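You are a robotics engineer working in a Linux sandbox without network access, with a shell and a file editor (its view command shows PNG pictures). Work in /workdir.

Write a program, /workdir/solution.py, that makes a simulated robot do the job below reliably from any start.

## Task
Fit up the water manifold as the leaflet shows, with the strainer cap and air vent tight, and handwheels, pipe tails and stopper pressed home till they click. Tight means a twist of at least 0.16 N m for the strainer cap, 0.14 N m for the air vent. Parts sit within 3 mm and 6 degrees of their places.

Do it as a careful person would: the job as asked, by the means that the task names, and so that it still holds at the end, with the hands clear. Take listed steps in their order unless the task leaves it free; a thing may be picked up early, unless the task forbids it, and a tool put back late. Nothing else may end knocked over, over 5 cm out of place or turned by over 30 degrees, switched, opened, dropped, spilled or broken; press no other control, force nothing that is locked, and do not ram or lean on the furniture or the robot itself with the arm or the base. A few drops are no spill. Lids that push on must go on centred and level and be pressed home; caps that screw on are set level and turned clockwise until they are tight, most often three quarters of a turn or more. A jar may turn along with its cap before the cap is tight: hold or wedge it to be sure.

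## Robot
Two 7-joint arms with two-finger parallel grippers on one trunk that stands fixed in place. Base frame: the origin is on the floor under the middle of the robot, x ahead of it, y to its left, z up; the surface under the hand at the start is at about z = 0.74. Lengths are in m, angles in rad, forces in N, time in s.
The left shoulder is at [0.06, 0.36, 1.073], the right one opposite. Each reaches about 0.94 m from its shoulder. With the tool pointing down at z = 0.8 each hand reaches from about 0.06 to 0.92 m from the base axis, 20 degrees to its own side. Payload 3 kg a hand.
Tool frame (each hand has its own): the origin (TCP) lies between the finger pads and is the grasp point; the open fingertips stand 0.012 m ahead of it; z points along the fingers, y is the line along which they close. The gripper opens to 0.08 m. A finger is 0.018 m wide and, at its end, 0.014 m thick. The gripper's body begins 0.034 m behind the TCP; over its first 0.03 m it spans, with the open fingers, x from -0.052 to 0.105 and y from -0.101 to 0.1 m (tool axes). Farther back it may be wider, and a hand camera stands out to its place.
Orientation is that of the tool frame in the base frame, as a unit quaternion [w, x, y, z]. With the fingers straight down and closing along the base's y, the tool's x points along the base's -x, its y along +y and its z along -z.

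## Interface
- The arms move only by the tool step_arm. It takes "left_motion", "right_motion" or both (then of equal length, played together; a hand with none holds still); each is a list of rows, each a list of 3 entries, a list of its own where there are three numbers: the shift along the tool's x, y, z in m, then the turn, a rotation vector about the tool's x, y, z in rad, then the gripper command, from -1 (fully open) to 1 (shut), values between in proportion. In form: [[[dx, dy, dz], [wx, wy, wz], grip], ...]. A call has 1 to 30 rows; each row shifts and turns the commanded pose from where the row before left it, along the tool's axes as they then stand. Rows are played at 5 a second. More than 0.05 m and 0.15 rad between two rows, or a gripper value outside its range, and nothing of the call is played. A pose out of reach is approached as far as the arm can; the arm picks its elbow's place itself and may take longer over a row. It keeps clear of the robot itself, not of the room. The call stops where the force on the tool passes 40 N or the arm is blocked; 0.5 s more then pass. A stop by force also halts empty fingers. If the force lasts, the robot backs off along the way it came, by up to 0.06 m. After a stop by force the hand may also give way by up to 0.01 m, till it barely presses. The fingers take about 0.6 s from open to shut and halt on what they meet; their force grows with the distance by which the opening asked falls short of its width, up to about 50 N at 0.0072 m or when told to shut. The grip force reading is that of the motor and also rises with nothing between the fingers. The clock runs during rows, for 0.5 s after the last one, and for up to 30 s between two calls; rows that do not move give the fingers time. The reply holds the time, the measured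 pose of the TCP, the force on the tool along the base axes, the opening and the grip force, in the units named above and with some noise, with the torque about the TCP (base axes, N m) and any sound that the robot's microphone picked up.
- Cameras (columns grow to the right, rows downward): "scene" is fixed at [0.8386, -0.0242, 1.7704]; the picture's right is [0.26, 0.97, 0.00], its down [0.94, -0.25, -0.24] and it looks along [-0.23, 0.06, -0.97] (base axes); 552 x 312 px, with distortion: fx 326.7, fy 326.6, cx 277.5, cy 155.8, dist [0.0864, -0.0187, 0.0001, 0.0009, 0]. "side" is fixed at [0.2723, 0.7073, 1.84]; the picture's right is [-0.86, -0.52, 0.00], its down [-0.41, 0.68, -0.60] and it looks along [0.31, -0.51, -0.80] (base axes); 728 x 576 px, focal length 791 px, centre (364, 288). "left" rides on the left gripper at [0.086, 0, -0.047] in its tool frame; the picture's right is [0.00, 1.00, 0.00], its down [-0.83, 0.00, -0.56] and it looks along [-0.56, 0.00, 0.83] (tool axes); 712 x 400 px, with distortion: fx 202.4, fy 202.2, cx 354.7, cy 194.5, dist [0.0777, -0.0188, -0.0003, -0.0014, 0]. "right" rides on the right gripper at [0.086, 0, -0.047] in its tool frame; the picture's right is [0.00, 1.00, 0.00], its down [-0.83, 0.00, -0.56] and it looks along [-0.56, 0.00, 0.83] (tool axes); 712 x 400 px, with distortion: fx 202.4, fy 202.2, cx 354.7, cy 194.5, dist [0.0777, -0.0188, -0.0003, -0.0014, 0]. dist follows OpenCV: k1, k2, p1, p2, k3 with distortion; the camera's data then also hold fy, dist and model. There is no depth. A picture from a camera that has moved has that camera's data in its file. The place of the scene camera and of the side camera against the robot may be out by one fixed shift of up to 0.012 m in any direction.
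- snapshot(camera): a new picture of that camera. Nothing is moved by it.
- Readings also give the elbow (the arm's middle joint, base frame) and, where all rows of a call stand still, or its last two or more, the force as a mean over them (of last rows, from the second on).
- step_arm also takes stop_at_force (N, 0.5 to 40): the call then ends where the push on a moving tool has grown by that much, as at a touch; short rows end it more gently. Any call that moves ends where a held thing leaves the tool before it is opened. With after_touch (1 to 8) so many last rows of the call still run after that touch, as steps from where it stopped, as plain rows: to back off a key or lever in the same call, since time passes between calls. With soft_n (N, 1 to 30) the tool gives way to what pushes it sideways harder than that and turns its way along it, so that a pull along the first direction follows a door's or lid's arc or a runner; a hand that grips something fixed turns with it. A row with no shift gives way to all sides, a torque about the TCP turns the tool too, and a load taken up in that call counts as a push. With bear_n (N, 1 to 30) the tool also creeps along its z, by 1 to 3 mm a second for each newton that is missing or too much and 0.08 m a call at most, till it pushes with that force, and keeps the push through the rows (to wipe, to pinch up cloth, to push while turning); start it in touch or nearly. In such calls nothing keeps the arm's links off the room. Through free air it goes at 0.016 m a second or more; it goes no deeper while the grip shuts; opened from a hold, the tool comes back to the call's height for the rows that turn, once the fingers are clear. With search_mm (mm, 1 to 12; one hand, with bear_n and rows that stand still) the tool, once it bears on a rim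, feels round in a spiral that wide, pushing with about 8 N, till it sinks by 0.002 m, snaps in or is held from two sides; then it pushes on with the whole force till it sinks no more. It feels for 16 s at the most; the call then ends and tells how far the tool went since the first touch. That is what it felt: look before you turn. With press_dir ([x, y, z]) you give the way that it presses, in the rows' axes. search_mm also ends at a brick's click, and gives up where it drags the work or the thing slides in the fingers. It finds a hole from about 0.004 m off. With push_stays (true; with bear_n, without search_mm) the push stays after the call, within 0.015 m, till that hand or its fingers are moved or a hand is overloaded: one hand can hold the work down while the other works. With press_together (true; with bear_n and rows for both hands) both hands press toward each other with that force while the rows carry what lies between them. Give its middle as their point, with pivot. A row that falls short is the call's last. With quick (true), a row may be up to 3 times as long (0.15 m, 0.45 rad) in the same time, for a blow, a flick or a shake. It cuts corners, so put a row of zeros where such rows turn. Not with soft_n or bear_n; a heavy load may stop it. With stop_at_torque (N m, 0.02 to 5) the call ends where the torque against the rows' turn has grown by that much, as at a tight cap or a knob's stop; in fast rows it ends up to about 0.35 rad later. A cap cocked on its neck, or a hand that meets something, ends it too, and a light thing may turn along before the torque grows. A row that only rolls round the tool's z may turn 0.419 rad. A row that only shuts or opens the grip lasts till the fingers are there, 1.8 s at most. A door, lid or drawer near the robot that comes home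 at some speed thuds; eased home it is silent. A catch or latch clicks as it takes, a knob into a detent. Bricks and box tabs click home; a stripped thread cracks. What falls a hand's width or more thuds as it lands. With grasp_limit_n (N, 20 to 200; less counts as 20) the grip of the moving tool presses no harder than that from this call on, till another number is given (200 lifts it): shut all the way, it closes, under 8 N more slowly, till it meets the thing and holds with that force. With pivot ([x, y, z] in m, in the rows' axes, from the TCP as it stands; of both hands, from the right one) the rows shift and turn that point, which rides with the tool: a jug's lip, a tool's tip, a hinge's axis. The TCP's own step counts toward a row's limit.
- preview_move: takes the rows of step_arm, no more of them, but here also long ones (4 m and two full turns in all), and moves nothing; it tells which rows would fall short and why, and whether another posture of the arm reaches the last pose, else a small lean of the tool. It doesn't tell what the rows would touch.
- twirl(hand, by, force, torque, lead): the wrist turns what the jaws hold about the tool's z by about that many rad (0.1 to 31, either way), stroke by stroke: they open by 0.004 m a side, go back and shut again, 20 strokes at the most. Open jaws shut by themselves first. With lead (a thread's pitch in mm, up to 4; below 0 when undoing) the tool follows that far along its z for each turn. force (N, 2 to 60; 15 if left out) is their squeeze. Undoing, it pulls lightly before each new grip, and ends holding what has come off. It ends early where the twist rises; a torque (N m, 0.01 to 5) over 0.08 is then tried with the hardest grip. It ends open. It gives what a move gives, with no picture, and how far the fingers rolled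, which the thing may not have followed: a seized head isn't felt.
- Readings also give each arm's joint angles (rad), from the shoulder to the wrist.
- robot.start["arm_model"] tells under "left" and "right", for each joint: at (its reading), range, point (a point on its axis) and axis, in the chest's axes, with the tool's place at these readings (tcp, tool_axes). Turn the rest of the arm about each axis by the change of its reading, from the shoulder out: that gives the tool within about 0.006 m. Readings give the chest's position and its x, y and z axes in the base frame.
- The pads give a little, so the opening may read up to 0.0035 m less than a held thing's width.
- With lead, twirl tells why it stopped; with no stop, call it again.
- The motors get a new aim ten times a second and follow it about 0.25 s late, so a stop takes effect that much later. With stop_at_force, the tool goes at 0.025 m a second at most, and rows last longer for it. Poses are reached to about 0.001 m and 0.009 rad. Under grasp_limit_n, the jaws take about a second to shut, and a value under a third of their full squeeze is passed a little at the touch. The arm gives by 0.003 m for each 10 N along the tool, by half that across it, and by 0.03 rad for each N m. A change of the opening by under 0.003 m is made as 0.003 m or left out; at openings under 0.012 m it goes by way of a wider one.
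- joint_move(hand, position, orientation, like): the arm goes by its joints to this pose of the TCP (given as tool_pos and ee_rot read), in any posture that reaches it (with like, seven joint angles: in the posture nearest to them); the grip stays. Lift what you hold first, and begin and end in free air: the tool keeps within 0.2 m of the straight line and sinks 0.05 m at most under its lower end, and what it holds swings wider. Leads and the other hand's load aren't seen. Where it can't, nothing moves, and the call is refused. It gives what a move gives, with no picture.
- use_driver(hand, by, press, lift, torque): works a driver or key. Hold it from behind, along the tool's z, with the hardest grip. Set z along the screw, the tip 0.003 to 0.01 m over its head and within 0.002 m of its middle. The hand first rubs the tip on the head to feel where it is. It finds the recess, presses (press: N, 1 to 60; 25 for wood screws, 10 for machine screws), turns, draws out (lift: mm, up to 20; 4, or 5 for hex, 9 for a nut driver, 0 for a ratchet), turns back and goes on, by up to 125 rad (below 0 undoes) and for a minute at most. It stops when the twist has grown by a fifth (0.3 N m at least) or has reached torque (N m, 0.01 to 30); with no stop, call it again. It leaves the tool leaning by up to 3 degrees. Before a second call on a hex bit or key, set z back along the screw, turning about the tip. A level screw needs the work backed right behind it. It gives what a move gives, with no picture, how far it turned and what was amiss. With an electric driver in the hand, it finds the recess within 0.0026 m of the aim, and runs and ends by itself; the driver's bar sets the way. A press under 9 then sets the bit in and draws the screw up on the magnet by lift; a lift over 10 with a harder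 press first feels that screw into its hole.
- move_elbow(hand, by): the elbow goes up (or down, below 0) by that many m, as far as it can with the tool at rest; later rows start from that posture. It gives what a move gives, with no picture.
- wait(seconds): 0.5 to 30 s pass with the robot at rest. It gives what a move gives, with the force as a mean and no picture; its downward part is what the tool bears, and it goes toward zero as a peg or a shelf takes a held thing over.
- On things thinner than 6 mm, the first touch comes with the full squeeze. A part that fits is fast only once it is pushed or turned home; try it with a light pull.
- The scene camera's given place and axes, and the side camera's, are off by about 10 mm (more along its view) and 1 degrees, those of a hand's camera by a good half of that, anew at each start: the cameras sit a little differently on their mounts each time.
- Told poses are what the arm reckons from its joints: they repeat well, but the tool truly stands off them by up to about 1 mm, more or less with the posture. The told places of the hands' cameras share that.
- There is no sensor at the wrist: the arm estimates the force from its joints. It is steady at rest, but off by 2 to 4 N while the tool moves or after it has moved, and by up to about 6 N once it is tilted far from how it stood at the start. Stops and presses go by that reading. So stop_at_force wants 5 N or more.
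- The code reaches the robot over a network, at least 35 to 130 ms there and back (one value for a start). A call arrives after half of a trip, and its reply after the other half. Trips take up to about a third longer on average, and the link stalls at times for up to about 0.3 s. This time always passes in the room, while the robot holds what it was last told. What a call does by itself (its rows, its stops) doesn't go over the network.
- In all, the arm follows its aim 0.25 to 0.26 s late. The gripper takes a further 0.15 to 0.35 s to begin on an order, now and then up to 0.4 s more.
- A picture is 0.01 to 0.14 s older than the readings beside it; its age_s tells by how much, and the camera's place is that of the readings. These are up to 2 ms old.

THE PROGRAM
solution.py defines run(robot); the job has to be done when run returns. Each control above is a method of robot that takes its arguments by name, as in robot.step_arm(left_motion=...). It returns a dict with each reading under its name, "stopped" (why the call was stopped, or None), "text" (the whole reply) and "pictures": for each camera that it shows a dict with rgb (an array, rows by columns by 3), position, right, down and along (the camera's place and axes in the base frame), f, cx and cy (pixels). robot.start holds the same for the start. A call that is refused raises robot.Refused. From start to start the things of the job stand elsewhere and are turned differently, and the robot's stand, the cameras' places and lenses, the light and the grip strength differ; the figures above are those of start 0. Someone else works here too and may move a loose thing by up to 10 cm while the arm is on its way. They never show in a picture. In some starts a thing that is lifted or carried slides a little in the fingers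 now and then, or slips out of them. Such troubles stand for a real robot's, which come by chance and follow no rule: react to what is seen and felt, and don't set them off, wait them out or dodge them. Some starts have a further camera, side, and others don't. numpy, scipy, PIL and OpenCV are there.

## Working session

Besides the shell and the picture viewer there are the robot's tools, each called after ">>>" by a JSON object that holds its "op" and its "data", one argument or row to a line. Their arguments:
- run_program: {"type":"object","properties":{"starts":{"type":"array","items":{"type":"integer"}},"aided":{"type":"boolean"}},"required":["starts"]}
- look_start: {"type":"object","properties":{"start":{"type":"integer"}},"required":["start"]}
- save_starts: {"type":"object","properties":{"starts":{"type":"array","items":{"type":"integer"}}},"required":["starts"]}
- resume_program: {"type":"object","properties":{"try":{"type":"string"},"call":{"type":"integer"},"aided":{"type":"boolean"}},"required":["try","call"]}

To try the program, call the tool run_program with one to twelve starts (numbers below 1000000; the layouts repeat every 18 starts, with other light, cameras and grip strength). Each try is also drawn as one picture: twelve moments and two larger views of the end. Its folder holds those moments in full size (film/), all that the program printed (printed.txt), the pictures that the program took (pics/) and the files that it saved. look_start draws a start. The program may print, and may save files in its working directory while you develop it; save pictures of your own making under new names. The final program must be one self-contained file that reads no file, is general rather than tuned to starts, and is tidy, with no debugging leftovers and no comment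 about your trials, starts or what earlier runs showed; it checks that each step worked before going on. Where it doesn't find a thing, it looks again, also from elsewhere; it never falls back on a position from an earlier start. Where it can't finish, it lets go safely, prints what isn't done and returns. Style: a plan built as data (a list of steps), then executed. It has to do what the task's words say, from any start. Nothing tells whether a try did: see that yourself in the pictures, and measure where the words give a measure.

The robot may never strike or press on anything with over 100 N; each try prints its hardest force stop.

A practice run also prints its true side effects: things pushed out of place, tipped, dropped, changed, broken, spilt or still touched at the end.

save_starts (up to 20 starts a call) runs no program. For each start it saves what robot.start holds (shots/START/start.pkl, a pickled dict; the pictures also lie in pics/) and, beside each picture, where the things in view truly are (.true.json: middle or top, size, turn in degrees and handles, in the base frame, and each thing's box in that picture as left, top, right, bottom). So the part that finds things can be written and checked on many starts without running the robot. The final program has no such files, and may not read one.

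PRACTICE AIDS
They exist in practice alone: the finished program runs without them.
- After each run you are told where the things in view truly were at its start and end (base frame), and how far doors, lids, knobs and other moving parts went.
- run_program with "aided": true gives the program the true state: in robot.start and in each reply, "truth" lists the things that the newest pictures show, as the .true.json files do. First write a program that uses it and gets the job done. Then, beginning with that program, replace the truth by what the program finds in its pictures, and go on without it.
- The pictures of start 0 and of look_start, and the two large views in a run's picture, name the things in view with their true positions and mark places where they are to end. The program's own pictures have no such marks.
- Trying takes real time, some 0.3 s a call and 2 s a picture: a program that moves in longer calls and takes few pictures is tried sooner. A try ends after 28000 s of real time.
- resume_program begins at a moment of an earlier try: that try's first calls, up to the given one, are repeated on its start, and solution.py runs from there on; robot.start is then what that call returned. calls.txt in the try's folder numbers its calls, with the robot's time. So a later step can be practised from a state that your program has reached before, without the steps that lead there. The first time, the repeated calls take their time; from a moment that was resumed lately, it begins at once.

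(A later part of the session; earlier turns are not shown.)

```bash
cd /workdir && ls && wc -l src/*.py && cat build.sh && cat src/a_geom.py src/b_view.py src/c_shapes.py
```

```text
build.sh
dev
pics
runs
shots
solution.py
src
start0
tmp
   60 src/a_geom.py
  254 src/b_view.py
  216 src/c_shapes.py
  223 src/d_things.py
  145 src/e_scene.py
  171 src/f_arm.py
  672 src/g_job.py
 1741 total
cd /workdir; cat src/*.py > solution.py; [ "$1" = final ] || cat dev/hooks.py >> solution.py; python -c "import ast;ast.parse(open('solution.py').read())" && wc -l solution.py
import itertools
import math
from dataclasses import dataclass, field, replace
from functools import cached_property

import cv2
import numpy as np
from scipy.optimize import least_squares
from scipy.spatial.transform import Rotation

MM = 0.001
UP = np.array([0.0, 0.0, 1.0])
TABLE = 0.74
HANDS = ("left", "right")
SIDE = {"left": 1, "right": -1}
OTHER = {"left": "right", "right": "left"}


class Trouble(Exception):
    """A step did not work out; the message says what was seen or felt."""


# ---------------------------------------------------------------- geometry

def unit(v):
    v = np.asarray(v, float)
    return v / np.maximum(np.linalg.norm(v, axis=-1, keepdims=True), 1e-12)


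def turn(vector):
    return Rotation.from_rotvec(np.asarray(vector, float)).as_matrix()


def turn_vector(matrix):
    return Rotation.from_matrix(matrix).as_rotvec()


def frame(z, x):
    """The axes whose z is given and whose x lies nearest to the given one."""
    z = unit(z)
    x = unit(x - z * (z @ x))
    return np.column_stack([x, np.cross(z, x), z])


def tool_axes(yaw, pitch=0.0):
    """Fingers down and camera looking along yaw; pitch leans the fingers that way (degrees)."""
    return turn(UP * math.radians(yaw)) @ turn([0, -math.radians(pitch), 0]) @ np.diag([-1.0, 1.0, -1.0])


def level(angle):
    return np.array([math.cos(angle), math.sin(angle), 0.0])


def grid(*axes):
    return np.stack(np.meshgrid(*axes, indexing="ij"), -1)


def softened(residuals):
    """Residuals whose squares add up to a Cauchy loss."""
    return np.sign(residuals) * np.sqrt(np.log1p(residuals ** 2))


# ---------------------------------------------------------------- pictures

# Each colour is a few clusters: share, then middle and spread of
# (log red/green, log blue/green, log green) once the table's wood looks like WOOD.
WOOD = np.array([210.0, 180.0, 160.0], np.float32)
COLOURS = {
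    "wood": [(0.45, 0.18, -0.16, 5.18, 0.025, 0.035, 0.13), (0.5, 0.14, -0.10, 5.24, 0.02, 0.03, 0.12),
             (0.1, 0.18, -0.17, 4.75, 0.04, 0.05, 0.25)],
    "board": [(0.1, -0.19, -0.10, 4.55, 0.04, 0.035, 0.25), (0.9, -0.17, -0.08, 4.99, 0.035, 0.035, 0.17)],
    "white": [(0.2, 0.04, 0.0, 5.05, 0.035, 0.05, 0.13), (0.8, 0.04, 0.03, 5.38, 0.025, 0.035, 0.15)],
    "grey": [(0.1, -0.17, -0.11, 4.09, 0.05, 0.04, 0.18), (0.45, -0.11, -0.07, 4.37, 0.05, 0.035, 0.17)],
    "dun": [(0.08, 0.125, -0.10, 4.53, 0.035, 0.035, 0.13)],
    "black": [(0.3, -0.12, -0.06, 3.5, 0.07, 0.07, 0.26), (0.15, 0.01, 0.0, 3.7, 0.06, 0.05, 0.3),
              (0.6, 0.04, 0.04, 4.35, 0.04, 0.04, 0.27)],
    "brass": [(0.2, 0.0, -0.61, 4.37, 0.06, 0.10, 0.2), (0.08, 0.34, -0.79, 4.41, 0.05, 0.13, 0.21),
              (0.2, 0.27, -0.57, 4.74, 0.04, 0.07, 0.2), (0.38, 0.22, -0.48, 5.08, 0.04, 0.05, 0.21),
              (0.14, 0.09, -0.29, 5.46, 0.04, 0.12, 0.12)],
    "bore": [(0.3, 0.45, -0.8, 3.4, 0.12, 0.3, 0.3)],
    "blue": [(0.6, -0.48, 0.56, 4.29, 0.12, 0.08, 0.35), (0.4, -0.26, 0.44, 4.4, 0.09, 0.08, 0.4)],
    "green": [(0.5, -0.76, -0.60, 4.5, 0.11, 0.07, 0.35), (0.5, -0.57, -0.46, 4.85, 0.10, 0.07, 0.3)],
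    "yellow": [(0.6, 0.29, -1.39, 4.8, 0.05, 0.18, 0.28), (0.3, 0.26, -1.04, 4.96, 0.04, 0.12, 0.3),
               (0.15, 0.17, -0.75, 5.35, 0.05, 0.14, 0.16)],
    "red": [(0.6, 0.71, -0.54, 4.31, 0.12, 0.17, 0.46), (0.3, 0.8, -0.05, 3.9, 0.2, 0.1, 0.35)],
    "neutral": [],
}
# Edges, shade and highlights of the first colour pass for the second, which then counts this much.
KIN = {("yellow", "brass"): 0.75, ("yellow", "bore"): 0.7, ("brass", "yellow"): 0.3, ("black", "grey"): 0.55, ("grey", "black"): 0.5,
       ("grey", "dun"): 1.0, ("neutral", "white"): 1.0, ("neutral", "black"): 1.0, ("neutral", "grey"): 1.0}
SHADE = {name: index for index, name in enumerate(COLOURS)}


class Camera:
    """What is learnt about a hand camera: how it sits on the hand and how it tints."""

    def __init__(self):
        self.told_place = np.array([0.086, 0.0, -0.047])
        self.told_axes = frame(np.array([-0.562, 0, 0.827]), np.array([0, 1.0, 0]))
        self.mount = np.zeros(6)
        self.tint = np.ones(3, np.float32)
        self.exposure = 1.0


class View:
    """One picture of a hand camera, with the pose and opening of that hand."""

    def __init__(self, picture, camera, opening):
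        self.camera, self.opening = camera, opening
        self.rgb = np.asarray(picture["rgb"])
        self.focal = np.array([picture["f"], picture.get("fy", picture["f"])])
        self.centre = np.array([picture["cx"], picture["cy"]])
        self.dist = picture.get("dist", [0.0] * 5)
        self.told_place = np.array(picture["position"], float)
        u, _, vt = np.linalg.svd(np.array([picture["right"], picture["down"], picture["along"]]).T)
        self.told_axes = u @ vt
        self.nearest = np.full(self.rgb.shape[:2], np.inf, np.float32)
        self.remount()

    def remount(self):
        self.place = self.told_place + self.told_axes @ self.camera.mount[:3]
        self.axes = self.told_axes @ turn(self.camera.mount[3:])
        self.tool_axes = self.told_axes @ self.camera.told_axes.T
        self.tool_place = self.told_place - self.tool_axes @ self.camera.told_place

    def _bend(self, x, y):
        k1, k2, p1, p2 = self.dist[:4]
        r2 = np.minimum(x * x + y * y, 4.2)
        return 1 + k1 * r2 + k2 * r2 * r2, 2 * p1 * x * y + p2 * (r2 + 2 * x * x), p1 * (r2 + 2 * y * y) + 2 * p2 * x * y

    def project(self, points):
        local = (points - self.place) @ self.axes
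        depth = np.maximum(local[..., 2], 1e-3)
        x, y = np.clip(local[..., 0] / depth, -5, 5), np.clip(local[..., 1] / depth, -5, 5)
        scale, dx, dy = self._bend(x, y)
        return np.stack([x * scale + dx, y * scale + dy], -1) * self.focal + self.centre

    def rays(self, pixels):
        """Directions in the camera's axes."""
        bent = (pixels - self.centre) / self.focal
        x, y = bent[..., 0], bent[..., 1]
        for _ in range(12):
            scale, dx, dy = self._bend(x, y)
            x, y = (bent[..., 0] - dx) / scale, (bent[..., 1] - dy) / scale
        return np.stack([x, y, np.ones_like(x)], -1)

    def table_colours(self):
        """The colours seen in the direction of the table."""
        spots = grid(np.arange(0.45, 0.85, 0.005), np.arange(-0.5, 0.5, 0.005), [TABLE])
        pixels = self.project(spots.reshape(-1, 3))
        return self.rgb[self.cells(pixels[self.free[self.cells(pixels)] > 0])].astype(np.float32)

    @cached_property
    def free(self):
        """1 where the picture shows the room and not the hand itself."""
        mask = np.zeros(self.rgb.shape[:2], np.uint8)
        mask[2:-2, 2:-2] = 1
        hidden = finger_boxes(self.opening) + [((-0.02, y, -0.05), (0.022, y + 0.03, -0.032)) for y in np.arange(-0.12, 0.1, 0.03)]
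        for low, high in hidden:
            corners = grid(*zip(np.subtract(low, 0.7 * MM), np.add(high, 0.7 * MM))).reshape(-1, 3)
            pixels = self.project(self.tool_place + corners @ self.tool_axes.T)
            cv2.fillConvexPoly(mask, cv2.convexHull(np.round(pixels).astype(np.int32)), 0)
        return mask

    @cached_property
    def shades(self):
        """For each pixel, how likely each colour is, from 0 to 255."""
        seen = self.table_colours()
        wood = seen[wood_like(seen / self.camera.tint)]
        if len(wood) > 600:
            self.camera.exposure = float(np.median(wood[:, 1]) / WOOD[1])
        smooth = cv2.GaussianBlur(self.rgb, (0, 0), 0.6).astype(np.float32)
        red, green, blue = cv2.split(np.log(smooth / (self.camera.tint * self.camera.exposure) + 8))
        warmth, coolness = red - green, blue - green
        burnt = smooth[..., 0] > 250
        likely = np.zeros((len(COLOURS),) + green.shape, np.float32)
        for name, clusters in COLOURS.items():
            for share, *numbers in clusters:
                traits = np.where(burnt, np.maximum(warmth, numbers[0]), warmth), coolness, green
                apart = 1 + sum(((t - m) / s) ** 2 for t, m, s in zip(traits, numbers[:3], numbers[3:])) / 6
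                likely[SHADE[name]] += share / math.prod(numbers[3:]) / (np.square(np.square(apart)) * np.sqrt(apart))
        likely *= 255 / (likely.sum(0) + 1e-3)
        shades = likely.copy()
        for (name, kin), share in KIN.items():
            shades[SHADE[name]] += share * likely[SHADE[kin]]
        return shades.astype(np.uint8)

    @cached_property
    def slopes(self):
        """How fast the colour changes from column to column, and from row to row."""
        smooth = np.log(cv2.GaussianBlur(self.rgb.astype(np.float32), (0, 0), 0.8) + 20)
        return cv2.Sobel(smooth, -1, 1, 0) / 8, cv2.Sobel(smooth, -1, 0, 1) / 8

    def screen(self, skin):
        """Notes how near the things with these points on their skins stand, since they hide what is behind them."""
        self.nearest[:] = np.inf
        distance = np.linalg.norm(skin - self.place, axis=1)
        ahead = np.flatnonzero((skin - self.place) @ self.axes[:, 2] > 0.4 * distance)
        ahead = ahead[np.argsort(-distance[ahead])]
        for pixel, far in zip(np.round(self.project(skin[ahead])).astype(int).tolist(), distance[ahead].tolist()):
            cv2.circle(self.nearest, pixel, int(2.5 + 0.55 / far), far, -1)

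    def shows(self, points):
        cells = self.cells(self.project(points))
        return (self.free[cells] > 0) & (np.linalg.norm(points - self.place, axis=-1) < self.nearest[cells] + 0.012)

    def cells(self, pixels):
        """Row and column indices of these pixels; those outside fall on the picture's masked border."""
        whole = (pixels + 0.5).astype(np.int32)
        return np.clip(whole[..., 1], 0, self.rgb.shape[0] - 1), np.clip(whole[..., 0], 0, self.rgb.shape[1] - 1)


def finger_boxes(opening):
    """The fingers as boxes (lowest and highest corner) in the tool's axes."""
    boxes = []
    for inner, outer, back, front in ((0, 0.0145, -0.008, 0.0125), (0.002, 0.021, -0.020, -0.008), (0.002, 0.027, -0.036, -0.020)):
        for side in (1, -1):
            low, high = sorted(side * (opening / 2 + y) for y in (inner, outer))
            boxes.append(((-0.010, low, back), (0.010, high, front)))
    return boxes


def sample(image, pixels):
    """The image at these (column, row) places, zero outside it."""
    flat = pixels.reshape(-1, 2).astype(np.float32)
    rows = np.resize(flat, (len(flat) // 1000 + 1, 1000, 2))
    values = cv2.remap(image, rows, None, cv2.INTER_LINEAR)
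    return values.reshape((-1,) + image.shape[2:])[:len(flat)].reshape(pixels.shape[:-1] + image.shape[2:])


def wood_like(rgb):
    red, green, blue = np.moveaxis(rgb.astype(np.float32), -1, 0)
    return (red > 1.07 * green) & (red < 1.3 * green) & (blue > 0.75 * green) & (blue < 0.98 * green) & (green > 95)


def grain_map(view, table):
    """The table's grain as seen from above, and where the view shows it well."""
    pixels = view.project(table)
    column, row = pixels[..., 0], pixels[..., 1]
    offset = table - view.place
    distance = np.linalg.norm(offset, axis=-1)
    good = (abs(column - 356) < 336) & (row > 3) & (row < 340) & ((row < 245) | (abs(column - 356) < 50))
    good &= (offset @ view.axes[:, 2] > 0.5 * distance) & (-offset[..., 2] > 0.55 * distance)
    rgb = sample(view.rgb, pixels)
    good &= cv2.blur((wood_like(rgb / view.camera.tint) | (rgb[..., 0] > 250)).astype(np.float32), (15, 15)) > 0.6
    grey = np.log(rgb.mean(-1, dtype=np.float32) + 10)
    grain = cv2.GaussianBlur(grey, (0, 0), 1) - cv2.GaussianBlur(grey, (0, 0), 5)
    return grain, cv2.erode(good.astype(np.uint8), np.ones((31, 31), np.uint8))


def grain_matches(views, reach):
    """Pairs of rays from two views to the same spot of the table."""
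    table = grid(np.arange(0.28, 1.0, MM), np.arange(-0.66, 0.66, MM), [TABLE])[:, :, 0]
    maps = [grain_map(view, table) for view in views]
    half, edge, found = 12, 12 + reach, []
    for i, (grain, good) in enumerate(maps):
        corners = cv2.goodFeaturesToTrack(grain, 80, 0.02, 20, mask=good, blockSize=9)
        for c, r in [] if corners is None else corners.reshape(-1, 2).astype(int):
            if min(r, c) < edge or r >= grain.shape[0] - edge or c >= grain.shape[1] - edge:
                continue
            patch = grain[r - half:r + half + 1, c - half:c + half + 1]
            for j, (other, other_good) in enumerate(maps):
                if j == i or not other_good[r, c]:
                    continue
                fit = cv2.matchTemplate(other[r - edge:r + edge + 1, c - edge:c + edge + 1], patch, cv2.TM_CCOEFF_NORMED)
                _, best, _, (b, a) = cv2.minMaxLoc(fit)
                if best > 0.78 and min(a, b) > 0 and max(a, b) < 2 * reach:
                    shift = [a + peak_offset(*fit[a - 1:a + 2, b]) - reach, b + peak_offset(*fit[a, b - 1:b + 2]) - reach, 0]
                    found.append((i, j, views[i].project(table[r, c]), views[j].project(table[r, c] + np.array(shift) * MM)))
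    if len(found) < 40:
        raise Trouble("too little of the table's grain was seen to set up the cameras")
    first, second, here, there = (np.array(column) for column in zip(*found))
    for k, view in enumerate(views):
        here[first == k] = view.rays(here[first == k])[:, :2]
        there[second == k] = view.rays(there[second == k])[:, :2]
    return (first, np.c_[here, np.ones(len(here))]), (second, np.c_[there, np.ones(len(there))])


def peak_offset(before, at, after):
    return 0.5 * (before - after) / np.minimum(before - 2 * at + after, -1e-9)


def calibrate(views, cameras):
    """Finds how the cameras sit on their mounts: the table's grain must coincide in all views."""
    def on_table(index, rays):
        places = np.array([view.place for view in views])[index]
        rays = np.einsum("nij,nj->ni", np.array([view.axes for view in views])[index], rays)
        return places[:, :2] + rays[:, :2] * ((TABLE - places[:, 2]) / rays[:, 2])[:, None]

    def residuals(mounts, pairs):
        for camera, mount in zip(cameras, mounts.reshape(-1, 6)):
            camera.mount = mount
        for view in views:
            view.remount()
        return np.r_[softened((on_table(*pairs[0]) - on_table(*pairs[1])).ravel() / (0.4 * MM)), mounts / 0.01]

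    mounts = np.zeros(6 * len(cameras))
    for reach in (28, 6, 4):
        pairs = grain_matches(views, reach)
        mounts = least_squares(residuals, mounts, args=(pairs,), x_scale=1e-3, max_nfev=30).x
        residuals(mounts, pairs)
    return pairs, np.median(abs(on_table(*pairs[0]) - on_table(*pairs[1])))


def balance(views, cameras):
    """Finds each camera's colour cast from the wood of the table, the commonest warm colour in view."""
    for camera in cameras:
        seen = np.vstack([view.table_colours() for view in views if view.camera is camera])
        seen = seen[(seen.max(1) < 250) & (seen[:, 1] > 90)]
        warmth = seen[:, 0] / (seen[:, 2] + 1)
        wood = (warmth > np.quantile(warmth, 0.5)) & (warmth < np.quantile(warmth, 0.85))
        for _ in range(3):
            camera.tint = np.median(seen[wood] / seen[wood, 1:2], 0) / (WOOD / WOOD[1])
            wood = wood_like(seen / camera.tint)


# ---------------------------------------------------------------- shapes, and fitting them to pictures

@dataclass
class Probes:
    """Points on edges, the way out across each edge, and the colour that lies inside."""
    points: np.ndarray
    normals: np.ndarray
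    shades: np.ndarray

    def __add__(self, other):
        return Probes(np.vstack([self.points, other.points]), np.vstack([self.normals, other.normals]),
                      np.r_[self.shades, other.shades].astype(int))

    def __getitem__(self, keep):
        return Probes(self.points[keep], self.normals[keep], self.shades[keep])

    def moved(self, place, axes):
        return Probes(place + self.points @ axes.T, self.normals @ axes.T, self.shades)


NO_PROBES = Probes(np.zeros((0, 3)), np.zeros((0, 3)), np.zeros(0, int))


def edge_probes(points, tangents, outward, colour, eye):
    normals = unit(np.cross(tangents, points - eye))
    normals *= np.sign(np.sum(normals * outward, -1, keepdims=True))
    return Probes(points, normals, np.full(len(points), SHADE[colour]))


def circle(radius, spacing):
    """Directions from the middle to evenly spaced points of a level circle."""
    angles = np.linspace(0, 2 * math.pi, max(10, int(2 * math.pi * radius / spacing)), endpoint=False) + 0.1
    return np.column_stack([np.cos(angles), np.sin(angles), np.zeros(len(angles))])


def ring_probes(middle, radius, colour, eye, outward=1):
    radial = circle(radius, 2.5 * MM)
    return edge_probes(middle + radius * radial, np.cross(UP, radial), outward * radial, colour, eye)


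def outline_probes(corners, colour, eye, spacing=6 * MM):
    """Probes along the sides of a flat convex polygon."""
    probes = NO_PROBES
    for start, end in zip(corners, np.roll(corners, -1, 0)):
        length = np.linalg.norm(end - start)
        points = start + np.arange(spacing, length - spacing / 2, spacing)[:, None] * unit(end - start)
        probes += edge_probes(points, unit(end - start), (start + end) / 2 - corners.mean(0), colour, eye)
    return probes


class Turned:
    """A solid of revolution about z with its foot at the origin, given in mm.

    bands: (low, its radius, high, its radius, colour); "own" stands for the part's own colour.
    marks: rings on the end faces, as (height, radius, colour inside).
    rims: sharp edges, as (height, radius).
    lying: the angles at which its axis rises when it lies on its side.
    grip, give: the heights at which it is held to be fitted, and to be handed to the other hand.
    """

    def __init__(self, bands, marks=(), rims=(), lying=(0,), grip=0, give=0):
        self.grip, self.give, self.rims = grip * MM, give * MM, np.array(rims) * MM
        self.bands = np.array([band[:4] for band in bands]) * MM
        self.colours = [band[4] for band in bands]
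        self.marks = [(height * MM, radius * MM, colour) for height, radius, colour in marks]
        self.length = self.bands[-1, 2]
        self.radius = self.bands[:, [1, 3]].max()
        self.lying = [math.radians(rise) for rise in lying]
        self.skin = np.vstack([height * UP + radius * circle(radius, 4 * MM)
                               for low, r0, high, r1 in self.bands
                               for height, radius in np.linspace((low, r0), (high, r1), 2 + int((high - low) / (5 * MM)))])

    def radii(self, heights):
        return np.interp(heights, self.bands[:, [0, 2]].ravel(), self.bands[:, [1, 3]].ravel())

    def lowest(self, rise):
        """How far the solid reaches under its foot's middle when its axis rises by this sine."""
        heights, radii = self.bands[:, [0, 2]], self.bands[:, [1, 3]]
        return np.max(radii * math.sqrt(max(0.0, 1 - rise * rise)) - heights * rise)

    def blocks(self, eye, points, share=9.0):
        """Whether the line from the eye to each point meets the solid within this share of the way."""
        low, r0, high, r1 = self.bands.T
        way = points - eye
        down = np.where(abs(way[:, 2:]) < 1e-9, 1e-9, way[:, 2:])
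        enter, leave = np.sort([(low - eye[2]) / down, (high - eye[2]) / down], axis=0)
        slope = (r1 - r0) / (high - low)
        start, growth = r0 + slope * (eye[2] - low), slope * down
        a = np.sum(way[:, :2] ** 2, 1, keepdims=True) - growth ** 2
        b = (way[:, :2] @ eye[:2])[:, None] - start * growth
        c = eye[:2] @ eye[:2] - start ** 2
        leave = np.minimum(leave, share)
        nearest = np.clip(-b / np.maximum(a, 1e-12), enter, leave)
        return np.any([((a * t + 2 * b) * t + c < 0) & (enter < leave) for t in (enter, leave, nearest)], axis=(0, 2))

    def silhouette(self, eye, own):
        facing, far = unit(eye * [1, 1, 0] + [1e-9, 0, 0]), math.hypot(*eye[:2]) + 1e-9
        rows = []
        for (low, r0, high, r1), colour in zip(self.bands, self.colours):
            shade = SHADE[own if colour == "own" else colour]
            for height, radius in ((low, r0), (high, r1)):
                radial = circle(radius, 3 * MM)
                rows.append((height * UP + radius * radial, np.cross(UP, radial), shade))
            slope = (r1 - r0) / (high - low)
            cosine = (r0 + slope * (eye[2] - low)) / far
            heights = np.arange(low + 1.5 * MM, high - MM, 3 * MM)[:, None]
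            for side in (1, -1) if abs(cosine) < 1 else ():
                radial = cosine * facing + side * math.sqrt(1 - cosine ** 2) * np.cross(UP, facing)
                points = heights * UP + (r0 + slope * (heights - low)) * radial
                rows.append((points, np.tile(UP + slope * radial, (len(points), 1)), shade))
        points, tangents = (np.vstack([row[k] for row in rows]) for k in (0, 1))
        shades = np.concatenate([np.full(len(row[0]), row[2]) for row in rows])
        normals = unit(np.cross(tangents, points - eye))
        both = Probes(points, normals, shades) + Probes(points, -normals, shades)
        return both[~self.blocks(eye, both.points + 0.1 * MM * both.normals)]

    def creases(self, eye):
        """Probes on the sharp rims that face the eye."""
        probes = sum((ring_probes(height * UP, radius, "white", eye) for height, radius in self.rims), NO_PROBES)
        return probes[~self.blocks(eye, probes.points, 0.985)]

    def markings(self, eye):
        probes = NO_PROBES
        for height, radius, colour in self.marks:
            if unit(eye - height * UP)[2] * (1 if height > 0 else -1) > 0.3:
                probes += ring_probes(height * UP, radius, colour, eye)
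        return probes


def pixel_size(view, probes):
    """Where the probes lie in the picture, and how far a metre along their normals goes there."""
    pixels = view.project(probes.points)
    return pixels, (view.project(probes.points + 1e-4 * probes.normals) - pixels) / 1e-4


def agreement(view, probes, shifts):
    """For each shift of the probes: the sum of (their colour inside minus outside), and how many were in view."""
    if len(probes.points) == 0:
        return np.zeros((2, len(shifts)))
    pixels, across = pixel_size(view, probes)
    step = unit(across) * np.maximum(2.0, 1.6 * MM * np.linalg.norm(across, axis=1, keepdims=True))
    middle = probes.points.mean(0)
    pixels = pixels + (view.project(middle + shifts) - view.project(middle))[:, None]
    inner, outer = view.cells(pixels - step), view.cells(pixels + step)
    seen = view.free[inner] & view.free[outer] & (np.linalg.norm(probes.points - view.place, axis=1) < view.nearest[inner] + 0.012)
    contrast = view.shades[(probes.shades,) + inner].astype(np.float32) - view.shades[(probes.shades,) + outer]
    return np.array([(contrast * seen).sum(1) / 255, seen.sum(1)])


def sharpness(view, probes, shifts):
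    """For each shift of the probes: how much of them lies on edges of any colour, from 0 to 1."""
    across = unit(pixel_size(view, probes)[1])
    pixels = view.project(probes.points + shifts[:, None])
    sideways, downward = (sample(slope, pixels) for slope in view.slopes)
    over = np.linalg.norm(sideways * across[:, :1] + downward * across[:, 1:], axis=-1)
    beside = np.linalg.norm(sideways * across[:, 1:] - downward * across[:, :1], axis=-1)
    seen = view.free[view.cells(pixels)]
    return np.sum(seen * np.maximum(over - 1.5 * beside, 0) / (over + 0.06), axis=1) / (seen.sum(1) + 15.0)


def find_edges(view, probes, reach):
    """For each probe: how far along its normal the edge lies (m), the pixels to a metre, and a weight."""
    pixels, across = pixel_size(view, probes)
    scale = np.linalg.norm(across, axis=1)
    steps = np.arange(-reach - 2.5, reach + 2.6, 0.5)
    line = pixels[:, None] + steps[:, None] * unit(across)[:, None]
    along = unit(across)[:, None, ::-1] * [1, -1]
    colours = sum(sample(view.rgb, line + k * along).astype(np.float32) for k in (-1, 0, 1)) / 3
    cells = view.cells(line)
    shade = view.shades[(probes.shades[:, None],) + cells] / 255
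    change = np.linalg.norm(colours[:, 6:-4] + colours[:, 7:-3] - colours[:, 4:-6] - colours[:, 3:-7], axis=-1) / 2
    drop = np.clip(shade[:, :-10] + shade[:, 2:-8] - shade[:, 10:] - shade[:, 8:-2], 0, 2) / 2
    drop *= view.free[cells][:, :-10] & view.free[cells][:, 10:]
    peaks = (change[:, 1:-1] >= change[:, :-2]) & (change[:, 1:-1] > change[:, 2:])
    merit = (np.sqrt(change) * drop * np.exp(-0.5 * (steps[5:-5] / reach) ** 2))[:, 1:-1] * peaks
    best, each = merit.argmax(1) + 1, np.arange(len(merit))
    offset = steps[5 + best] + 0.5 * np.clip(peak_offset(*(change[each, best + k] for k in (-1, 0, 1))), -1, 1)
    weight = (merit[each, best - 1] > 0) * drop[each, best] * np.minimum(1, change[each, best] / 25)
    return offset / np.maximum(scale, 1), scale, weight * (drop[each, best] > 0.3)


def refine(views, probes_from, place, axes, spread, reaches=(6, 3, 2), pivot=np.zeros(3)):
    """Moves a thing till its edges lie on the edges in the pictures.

    probes_from(eye) gives the probes in the thing's own axes. The columns of spread are the shifts
    and turns (about the pivot) that are open to it, each as large as it is expected to be.
    """
    middle, amounts, moved = place + axes @ pivot, np.zeros(spread.shape[1]), (place, axes)
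    for reach in reaches:
        rows, gaps, weights = [], [], []
        for view in views:
            probes = probes_from((view.place - moved[0]) @ moved[1]).moved(*moved)
            probes = probes[view.shows(probes.points)]
            if len(probes.points):
                offset, scale, weight = find_edges(view, probes, reach)
                lever = probes.points - moved[0] - moved[1] @ pivot
                rows.append(np.c_[probes.normals, np.cross(lever, probes.normals)] @ spread * scale[:, None])
                gaps.append(offset * scale + rows[-1] @ amounts)
                weights.append(weight * min(1.0, 25 / max(weight.sum(), 1)) / 0.4 ** 2)
        if rows:
            rows, gaps, weights = np.vstack(rows), np.concatenate(gaps), np.concatenate(weights)
            for width in reach * np.array([1, 0.7, 0.5, 0.35, 0.3, 0.3]):
                trust = weights / (1 + ((gaps - rows @ amounts) / width) ** 2)
                amounts = np.linalg.solve((rows.T * trust) @ rows + np.eye(len(amounts)), (rows.T * trust) @ gaps)
            new_axes = turn(spread[3:] @ amounts) @ axes
            moved = middle + spread[:3] @ amounts - new_axes @ pivot, new_axes
    return moved


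def freedom(shifts, turns, axes=np.eye(3)):
    """A spread for refine: expected shifts (mm) along these axes and turns (degrees) about them."""
    spread = np.zeros((6, 6))
    spread[:3, :3], spread[3:, 3:] = axes * np.array(shifts) * MM, axes * np.radians(turns)
    return spread
```

```bash
cd /workdir && cat src/d_things.py src/e_scene.py
```

```text
# ---------------------------------------------------------------- the things of the job

WHEEL = Turned([(0, 10.6, 12.5, 10.6, "own"), (12.5, 14.5, 13.5, 16, "own"), (13.5, 16, 24.5, 16, "own"), (24.5, 16, 27.3, 13, "own")],
               marks=[(27.3, 7, "white")], rims=[(0, 10.6), (0, 4.2), (13.5, 15.3), (27.3, 13), (27.3, 7)], lying=(22,), grip=23, give=2.5)
TAIL = Turned([(0, 7.5, 100, 7.5, "own")], rims=[(0, 7.5), (100, 7.5)], grip=80, give=45)
STOPPER = Turned([(0, 6.2, 1.5, 7.4, "own"), (1.5, 7.4, 26.5, 7.4, "own"), (26.5, 10.9, 39, 10.9, "own"), (39, 10.9, 41, 9, "own")],
                 rims=[(0, 6.2), (26.5, 10.9), (41, 9)], lying=(8.2, 0), grip=37, give=9)
STRAINER = Turned([(0, 10, 43, 10, "grey"), (43, 10.5, 56, 10.5, "white")], rims=[(0, 10), (4.7, 10), (43.5, 10.5), (56, 10.5)], grip=57, give=20)
CAP = Turned([(0, 18.6, 29, 19, "own"), (29, 19, 31, 16, "own")], marks=[(0, 14.3, "bore")], rims=[(0, 18.6), (0, 14.3), (29, 19)], grip=20, give=3)
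VENT = Turned([(0, 9.5, 12, 9.5, "own"), (12, 12, 14.5, 14, "own"), (14.5, 14, 45, 14, "own"), (45, 14, 48, 11, "own"),
               (48, 4.8, 56, 4.8, "red")], rims=[(0, 9.6), (1.2, 5.5), (14.2, 14), (56, 4.8)], grip=39, give=21)
CUP = Turned([(0, 14, 16, 14, "board")])
OUTLET = Turned([(0, 12.5, 16, 12.5, "brass")])
BOARD_TOP = TABLE + 8 * MM
BOARD_SIDE = 0.24
CUPS = np.array([(0, -70, 8), (0, -5, 8), (0, 60, 8), (-80, 60, 8)]) * MM

# The manifold, in its own axes: x from the pot to the vent, y from the outlets to the bar, z from the table.
PLATE = np.array([(155, 85, 8), (-155, 85, 8), (-155, -85, 8), (155, -85, 8)]) * MM
POT = np.array([-120, 35, 64]) * MM
STUD = np.array([125, 35, 63]) * MM
SPINDLES = [np.array([x, 35, 72.5]) * MM for x in (-68, -20, 28, 76)]
OUTLETS = [np.array([x, -35, 64.5]) * MM for x in (-68, -20, 28, 76)]


def rod(start, end, radius):
    """Points on the skin of a round bar; all in mm."""
    start, way = np.array(start) * MM, np.subtract(end, start) * MM
    solid = Turned([(0, radius, np.linalg.norm(way) / MM, radius, "brass")])
    return start + solid.skin @ frame(way, np.array([0.6, 0.7, 0.1])).T


def manifold_skin():
    rods = [((-157, 35, 32), (-130, 35, 32), 11), ((-130, 35, 32), (140, 35, 32), 15), ((-120, 35, 15), (-120, 35, 55), 17),
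            ((-120, 35, 55), (-120, 35, 64), 14), ((125, 35, 45), (125, 35, 53), 11), ((125, 35, 53), (125, 35, 63), 4.7),
            ((-100, 5, 10), (-100, 65, 10), 7), ((100, 5, 10), (100, 65, 10), 7)]
    for x in (-68, -20, 28, 76):
        rods += [((x, 35, 45), (x, 35, 53.5), 11.5), ((x, 35, 53.5), (x, 35, 60.5), 7.7), ((x, 35, 60.5), (x, 35, 72.5), 3.9),
                 ((x, -35, 32), (x, 25, 32), 10), ((x, -35, 21), (x, -35, 64.5), 12.5)]
    return np.vstack([rod(*each) for each in rods])


MANIFOLD_SKIN = manifold_skin()
LEAFLET = np.array([(-96.5, 210, 1), (-96.5, -210, 1), (96.5, -210, 265), (96.5, 210, 265)]) * MM


def manifold_probes(eye):
    probes = outline_probes(PLATE, "neutral", eye)
    for outlet in OUTLETS:
        if unit(eye - outlet)[2] > 0.4:
            probes += ring_probes(outlet, 11.5 * MM, "neutral", eye) + ring_probes(outlet, 7.8 * MM, "neutral", eye, outward=-1)
    return probes


@dataclass
class Pose:
    place: np.ndarray
    axes: np.ndarray

    def __matmul__(self, other):
        if isinstance(other, Pose):
            return Pose(self.place + self.axes @ other.place, self.axes @ other.axes)
        return self.place + other @ self.axes.T

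    def inverse(self):
        return Pose(-self.place @ self.axes, self.axes.T)

    def shifted(self, by):
        return Pose(self.place + by, self.axes)

    @property
    def axis(self):
        return self.axes[:, 2]


def standing(place):
    return Pose(np.array(place, float), np.eye(3))


def along(place, axis):
    return Pose(np.array(place, float), frame(axis, np.array([0.53, 0.67, 0.52]) if abs(axis[2]) > 0.9 else UP))


@dataclass(eq=False)
class Part:
    """A loose part. Its pose has the origin in the middle of its foot and z along its axis."""
    name: str
    shape: Turned
    colour: str
    pose: Pose = None
    fitted: bool = False

    def probes(self, eye):
        return self.shape.silhouette(eye, self.colour) + self.shape.markings(eye)

    def edges(self, eye):
        return self.shape.silhouette(eye, self.colour) + self.shape.creases(eye)

    def middle(self, pose=None):
        return (pose or self.pose) @ (UP * self.shape.length / 2)


def likeness(part, pose, views, shifts=np.zeros((1, 3))):
    """How well the part, at this pose and each shift of it, explains the pictures: about 1 if it is there."""
    outline, marks = np.zeros((2, 2, len(shifts)))
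    for view in views:
        eye = pose.inverse() @ view.place
        weight = (0.2 / max(np.linalg.norm(eye), 0.15)) ** 2
        outline += weight * agreement(view, part.shape.silhouette(eye, part.colour).moved(pose.place, pose.axes), shifts)
        marks += weight * agreement(view, part.shape.markings(eye).moved(pose.place, pose.axes), shifts)
    return outline[0] / (outline[1] + 4) + 0.2 * (2 * marks[0] - marks[1]) / (marks[1] + 4)


def best_views(views, point, count):
    """The nearest views that show this point."""
    showing = [view for view in views if view.free[view.cells(view.project(point))]]
    return sorted(showing, key=lambda view: np.linalg.norm(view.place - point))[:count]


def evidence(views, points):
    """How likely each colour is at these points, as a mean over the views that show them."""
    total, count = np.zeros((len(COLOURS),) + points.shape[:-1], np.float32), np.full(points.shape[:-1], 0.02, np.float32)
    for view in views:
        cells = view.cells(view.project(points))
        weight = view.free[cells] * (0.25 / np.maximum(np.linalg.norm(points - view.place, axis=-1), 0.25)) ** 3
        total += view.shades[(slice(None),) + cells] * (weight / 255)
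        count += weight
    return dict(zip(COLOURS, total / count))


CELL = 4 * MM
FLOOR_PLAN = grid(np.arange(0.3, 1.1, CELL), np.arange(-0.9, 0.8, CELL), [0.0])[:, :, 0]


def plan_cells(points):
    return np.round((np.asarray(points)[..., 1::-1] - FLOOR_PLAN[0, 0, 1::-1]) / CELL).astype(np.int32)


def peaks(score, count, apart):
    """The best places of a score over the floor plan, no two nearer than so many cells."""
    score, found = score.copy(), []
    for _ in range(count):
        _, best, _, (column, row) = cv2.minMaxLoc(score)
        found.append((best, FLOOR_PLAN[row, column]))
        cv2.circle(score, (column, row), apart, -9, -1)
    return found


def stencil(points, weights, angle):
    """A filter over the floor plan with these weights at these points, turned by the angle."""
    reach = int(np.linalg.norm(points[:, :2], axis=1).max() / CELL) + 1
    cells = np.round(points @ turn(UP * angle).T / CELL).astype(int) + reach
    kernel = np.zeros((2 * reach + 1,) * 2, np.float32)
    np.add.at(kernel, (cells[:, 0], cells[:, 1]), weights)
    return kernel


def search_plan(layers, angles):
    """The level pose at which most evidence lies under the weights; layers are (evidence, points, weights)."""
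    best = (-9, None)
    for angle in angles:
        score = sum(cv2.filter2D(seen, -1, stencil(points, weights, angle), borderType=cv2.BORDER_CONSTANT) for seen, points, weights in layers)
        (top, place), = peaks(score, 1, 1)
        best = max(best, (top, Pose(place + TABLE * UP, turn(UP * angle))), key=lambda each: each[0])
    return best


def slab(half_x, half_y, rim):
    """Points over a rectangle and a rim round it, weighted so that the rim counts against."""
    points = grid(np.arange(-half_x - rim, half_x + rim, 3 * MM), np.arange(-half_y - rim, half_y + rim, 3 * MM), [0.0]).reshape(-1, 3)
    inside = (abs(points[:, 0]) < half_x) & (abs(points[:, 1]) < half_y)
    return points, np.where(inside, 1 / inside.sum(), -0.7 / (~inside).sum())


def fit_score(views, probes_from, pose):
    total = sum(agreement(view, probes_from(pose.inverse() @ view.place).moved(pose.place, pose.axes), np.zeros((1, 3)))[:, 0] for view in views)
    return total[0] / (total[1] + 10)


def manifold_fits(view, pose):
    """Whether the view bears this pose out, on every side of the plate that it shows."""
    edge = outline_probes(PLATE, "neutral", pose.inverse() @ view.place)
    sides = [edge[sign * edge.points[:, k] > PLATE[0, k] - MM].moved(pose.place, pose.axes) for k in (0, 1) for sign in (1, -1)]
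    found, sought = np.hstack([agreement(view, side, np.zeros((1, 3))) for side in sides])
    return fit_score([view], manifold_probes, pose) > 0.55 and min((found + 3) / (sought + 5)) > 0.33


def find_manifold(views):
    metal = MANIFOLD_SKIN[abs(MANIFOLD_SKIN[:, 2] - 44 * MM) < 4 * MM]
    gaps = grid(np.array([-92, -44, 4, 52, 100]) * MM, np.arange(-40, 10, 5) * MM, [0.0]).reshape(-1, 3)
    gaps = np.vstack([gaps, grid(np.arange(-100, 140, 5) * MM, [68 * MM], [0.0]).reshape(-1, 3)])
    weights = np.r_[np.full(len(metal), 1 / len(metal)), np.full(len(gaps), -0.7 / len(gaps))]
    high, low = evidence(views, FLOOR_PLAN + (TABLE + 0.04) * UP), evidence(views, FLOOR_PLAN + BOARD_TOP * UP)
    layers = [(high["brass"] + high["bore"], np.vstack([metal, gaps]), weights),
              (low["white"] + low["brass"] + low["black"], *slab(0.155, 0.085, 0.012))]
    _, pose = search_plan(layers, np.radians(np.arange(0, 360, 3)))
    return Pose(*refine(best_views(views, pose.place, 8), manifold_probes, pose.place, pose.axes,
                        freedom((10, 10, 0.5), (0, 0, 5)), reaches=(8, 5, 3, 2)))


def find_boards(views):
    green = evidence(views, FLOOR_PLAN + BOARD_TOP * UP)["board"]
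    corners = np.array([(1, 1, 0), (-1, 1, 0), (-1, -1, 0), (1, -1, 0)]) * BOARD_SIDE / 2 + (BOARD_TOP - TABLE - 2 * MM) * UP
    boards = []
    for _ in range(2):
        score, pose = search_plan([(green, *slab(BOARD_SIDE / 2, BOARD_SIDE / 2, 0.012))], np.radians(np.arange(-45, 45, 3)))
        if score > 0.35:
            boards.append(Pose(*refine(best_views(views, pose.place, 6), lambda eye: outline_probes(corners, "board", eye),
                                       pose.place, pose.axes, freedom((10, 10, 0), (0, 0, 5)))))
            cv2.fillConvexPoly(green, plan_cells(pose @ corners), 0)
    return boards


def find_leaflet(views):
    """The leaflet leans back from a foot that faces the robot, with bare table before it and beside it."""
    seen = evidence(views, FLOOR_PLAN + TABLE * UP)
    points = grid(np.arange(-0.1125, -0.07, 3 * MM), np.arange(-0.24, 0.24, 3 * MM), [0.0]).reshape(-1, 3)
    inside = (points[:, 0] > LEAFLET[0, 0]) & (abs(points[:, 1]) < LEAFLET[0, 1])
    layers = [(seen["white"] * (FLOOR_PLAN[..., 0] > 0.6), points, inside / inside.sum()), (seen["wood"], points, ~inside / np.sum(~inside))]
    _, pose = search_plan(layers, np.radians(np.arange(-20, 21, 2)))
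    return Pose(*refine(views, lambda eye: outline_probes(LEAFLET, "white", eye), pose.place, pose.axes, freedom((10, 10, 0), (0, 0, 3))))


# ---------------------------------------------------------------- what is known about the table

FOUND = 0.42


def within(pose, half_x, half_y, points):
    local = pose.inverse() @ points
    return (abs(local[..., 0]) < half_x) & (abs(local[..., 1]) < half_y)


class Scene:
    def __init__(self, parts):
        self.parts = parts
        self.manifold = self.leaflet = None
        self.boards = []
        self.table = np.zeros(FLOOR_PLAN.shape[:2], np.uint8)
        self.cups = self.clutter = np.zeros((0, 3))

    def read(self, views):
        """Finds the table, the large things on it and all loose parts."""
        self.move_manifold(find_manifold(views))
        self.boards, self.leaflet = find_boards(views), find_leaflet(views)
        seen = evidence(views, FLOOR_PLAN + TABLE * UP)
        bare = cv2.morphologyEx(np.uint8(seen["wood"] + seen["board"] > 0.7), cv2.MORPH_OPEN, np.ones((5, 5), np.uint8))
        _, labels = cv2.connectedComponents(cv2.dilate(bare, np.ones((3, 3), np.uint8)))
        largest = bare & (labels == np.bincount(labels[bare > 0]).argmax())
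        cv2.fillConvexPoly(self.table, cv2.convexHull(cv2.findNonZero(largest)), 1)
        cloth = FLOOR_PLAN[::2, ::2][cv2.erode(np.uint8(seen["red"] > 0.5), np.ones((7, 7), np.uint8))[::2, ::2] > 0]
        self.clutter = np.zeros((0, 3))
        if len(cloth):
            heap = grid(*(np.arange(cloth[:, k].min() - 0.03, cloth[:, k].max() + 0.03, 0.008) for k in (0, 1)),
                        TABLE + np.arange(0.004, 0.16, 0.012))
            self.clutter = heap[np.logical_and.accumulate(evidence(views, heap)["red"] > 0.5, axis=2)]
        self.find(self.loose(), views)
        self.place_cups()

    def move_manifold(self, seen):
        """Takes the manifold's new place, level on the table, and moves what is fitted to it along."""
        new = Pose(seen.place * [1, 1, 0] + TABLE * UP, frame(UP, seen.axes[:, 0]))
        for part in self.parts:
            if part.fitted:
                part.pose = new @ self.manifold.inverse() @ part.pose
        self.manifold = new

    def place_cups(self):
        """The cups are on the board that the tails stand on; their feet tell which way round it lies."""
        feet = [part.pose.place for part in self.loose() if part.shape is TAIL and part.pose and part.pose.axis[2] > 0.9]
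        known = np.array(feet + list(self.cups))
        ways = [board @ Pose(np.zeros(3), turn(UP * k * math.pi / 2)) @ CUPS for board in self.boards for k in range(4)]
        if len(known) and ways:
            self.cups = max(ways, key=lambda cups: np.exp(-np.linalg.norm(known[:, None] - cups, axis=2).min(1) / 0.02).sum())

    def obstacles(self, without=None):
        """Points on everything that stands up from the table."""
        sheet = grid(np.linspace(0, 1, 24), np.linspace(0, 1, 30)).reshape(-1, 2) @ (LEAFLET[[3, 1]] - LEAFLET[0]) + LEAFLET[0]
        clouds = [self.manifold @ MANIFOLD_SKIN, self.leaflet @ sheet, self.clutter] + [cup + CUP.skin for cup in self.cups]
        return np.vstack(clouds + [part.pose @ part.shape.skin for part in self.parts if part.pose and part is not without])

    def free_spots(self):
        """Spots of flat table or board, well inside the table, and how much room there is round each."""
        blocked = cv2.erode(self.table, np.ones((13, 13), np.uint8))
        columns, rows = np.clip(plan_cells(self.obstacles()), 0, np.array(blocked.shape[::-1]) - 1).T
        blocked[rows, columns] = 0
        blocked[within(self.manifold, *PLATE[0, :2] - 0.02, FLOOR_PLAN)] = 0
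        room = cv2.distanceTransform(blocked, cv2.DIST_L2, 5) * CELL
        raised = np.uint8(self.ground(FLOOR_PLAN) > TABLE)
        flat = cv2.morphologyEx(raised, cv2.MORPH_GRADIENT, np.ones((15, 15), np.uint8)) == 0
        good = (flat & (room > 0.03))[::3, ::3]
        spots = FLOOR_PLAN[::3, ::3][good]
        return spots + self.ground(spots)[:, None] * UP, room[::3, ::3][good]

    def loose(self):
        return [part for part in self.parts if not part.fitted]

    def ground(self, points):
        """The height of whatever flat thing lies under these points."""
        raised = within(self.manifold, *PLATE[0, :2], points)
        for board in self.boards:
            raised |= within(board, BOARD_SIDE / 2, BOARD_SIDE / 2, points)
        return np.where(raised, BOARD_TOP, TABLE)

    def rest_poses(self, shape, spot):
        """The ways in which a shape can rest with its middle over this spot."""
        axes = [UP] if shape is TAIL else [UP, -UP]
        for rise in shape.lying:
            axes += [level(angle) * math.cos(rise) + UP * math.sin(rise) for angle in np.arange(8 if shape is TAIL else 16) * math.pi / 8]
        return [along((spot - axis * shape.length / 2) * [1, 1, 0] + UP * (self.ground(spot) + shape.lowest(axis[2])), axis) for axis in axes]

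    def settle(self, part, pose, views, reaches=(5, 3, 2)):
        """The pose near this one that fits the pictures best."""
        if abs(pose.axis[2]) < 0.97:
            pivot = UP * part.shape.length / 2
            return Pose(*refine(views, part.probes, pose.place, pose.axes, freedom((5, 5, 3), (6, 6, 15)), reaches, pivot))
        pivot = UP * part.shape.length * (pose.axis[2] < 0)
        lean = 2 if part.shape is TAIL else 0
        for steps in (reaches[:-1], reaches[-2:]):
            pose = pose.shifted(UP * (self.ground(pose @ pivot) - (pose @ pivot)[2]))
            pose = Pose(*refine(views, part.probes, pose.place, pose.axes, freedom((5, 5, 0.2), (lean, lean, 0)), steps, pivot))
        return pose

    def candidates(self, part, views, layers, area):
        shifts = grid(np.arange(-9, 10, 3) * MM, np.arange(-9, 10, 3) * MM, [0.0]).reshape(-1, 3)
        if part.shape is STRAINER:
            scores = [layers[2]["white"] * layers[1]["grey"], layers[0]["grey"]]
        else:
            scores = [layers[0][part.colour], layers[2 if part.shape is TAIL else 1][part.colour]]
        seeds = []
        for score in scores:
            for strength, spot in peaks(cv2.GaussianBlur(score * area, (0, 0), 1.3), 4, 6):
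                if strength > 0.2 and all(np.linalg.norm(spot - seed) > 9 * MM for seed in seeds):
                    seeds.append(spot)
        rough = []
        for spot in seeds:
            near = best_views(views, spot + (TABLE + 0.02) * UP, 5)
            for pose in self.rest_poses(part.shape, spot):
                score = likeness(part, pose, near[:4], shifts)
                rough.append((score.max(), pose.shifted(shifts[score.argmax()]), near))
        for _, pose, near in sorted(rough, key=lambda each: -each[0])[:8]:
            pose = self.settle(part, pose, near)
            yield likeness(part, pose, near)[0], part, pose

    def find(self, parts, views, area=True):
        """Looks for these parts anywhere on the table; the best likenesses take their places first."""
        layers = [evidence(views, FLOOR_PLAN + (TABLE + height) * UP) for height in (0.014, 0.026, 0.058)]
        taken = self.table * 0
        for cell in plan_cells(self.manifold @ MANIFOLD_SKIN):
            cv2.circle(taken, tuple(int(k) for k in cell), 1, 1, -1)
        area = area & (self.table > taken) & ~within(self.leaflet, -LEAFLET[0, 0], LEAFLET[0, 1], FLOOR_PLAN)
        options = [option for part in parts for option in self.candidates(part, views, layers, area)]
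        for part in parts:
            part.pose = None
        for score, part, pose in sorted(options, key=lambda each: -each[0]):
            if score > FOUND and part.pose is None and all(
                    other.pose is None or np.linalg.norm(other.middle() - part.middle(pose)) > 14 * MM for other in self.parts):
                part.pose = pose
        return options


def make_parts():
    parts = [Part("strainer", STRAINER, "grey"), Part("strainer cap", CAP, "brass"), Part("air vent", VENT, "brass"),
             Part("stopper", STOPPER, "black")]
    parts += [Part(f"{colour} handwheel", WHEEL, colour) for colour in ("blue", "green", "yellow", "black")]
    return parts + [Part(f"{colour} pipe tail", TAIL, colour) for colour in ("blue", "green", "yellow")]
```

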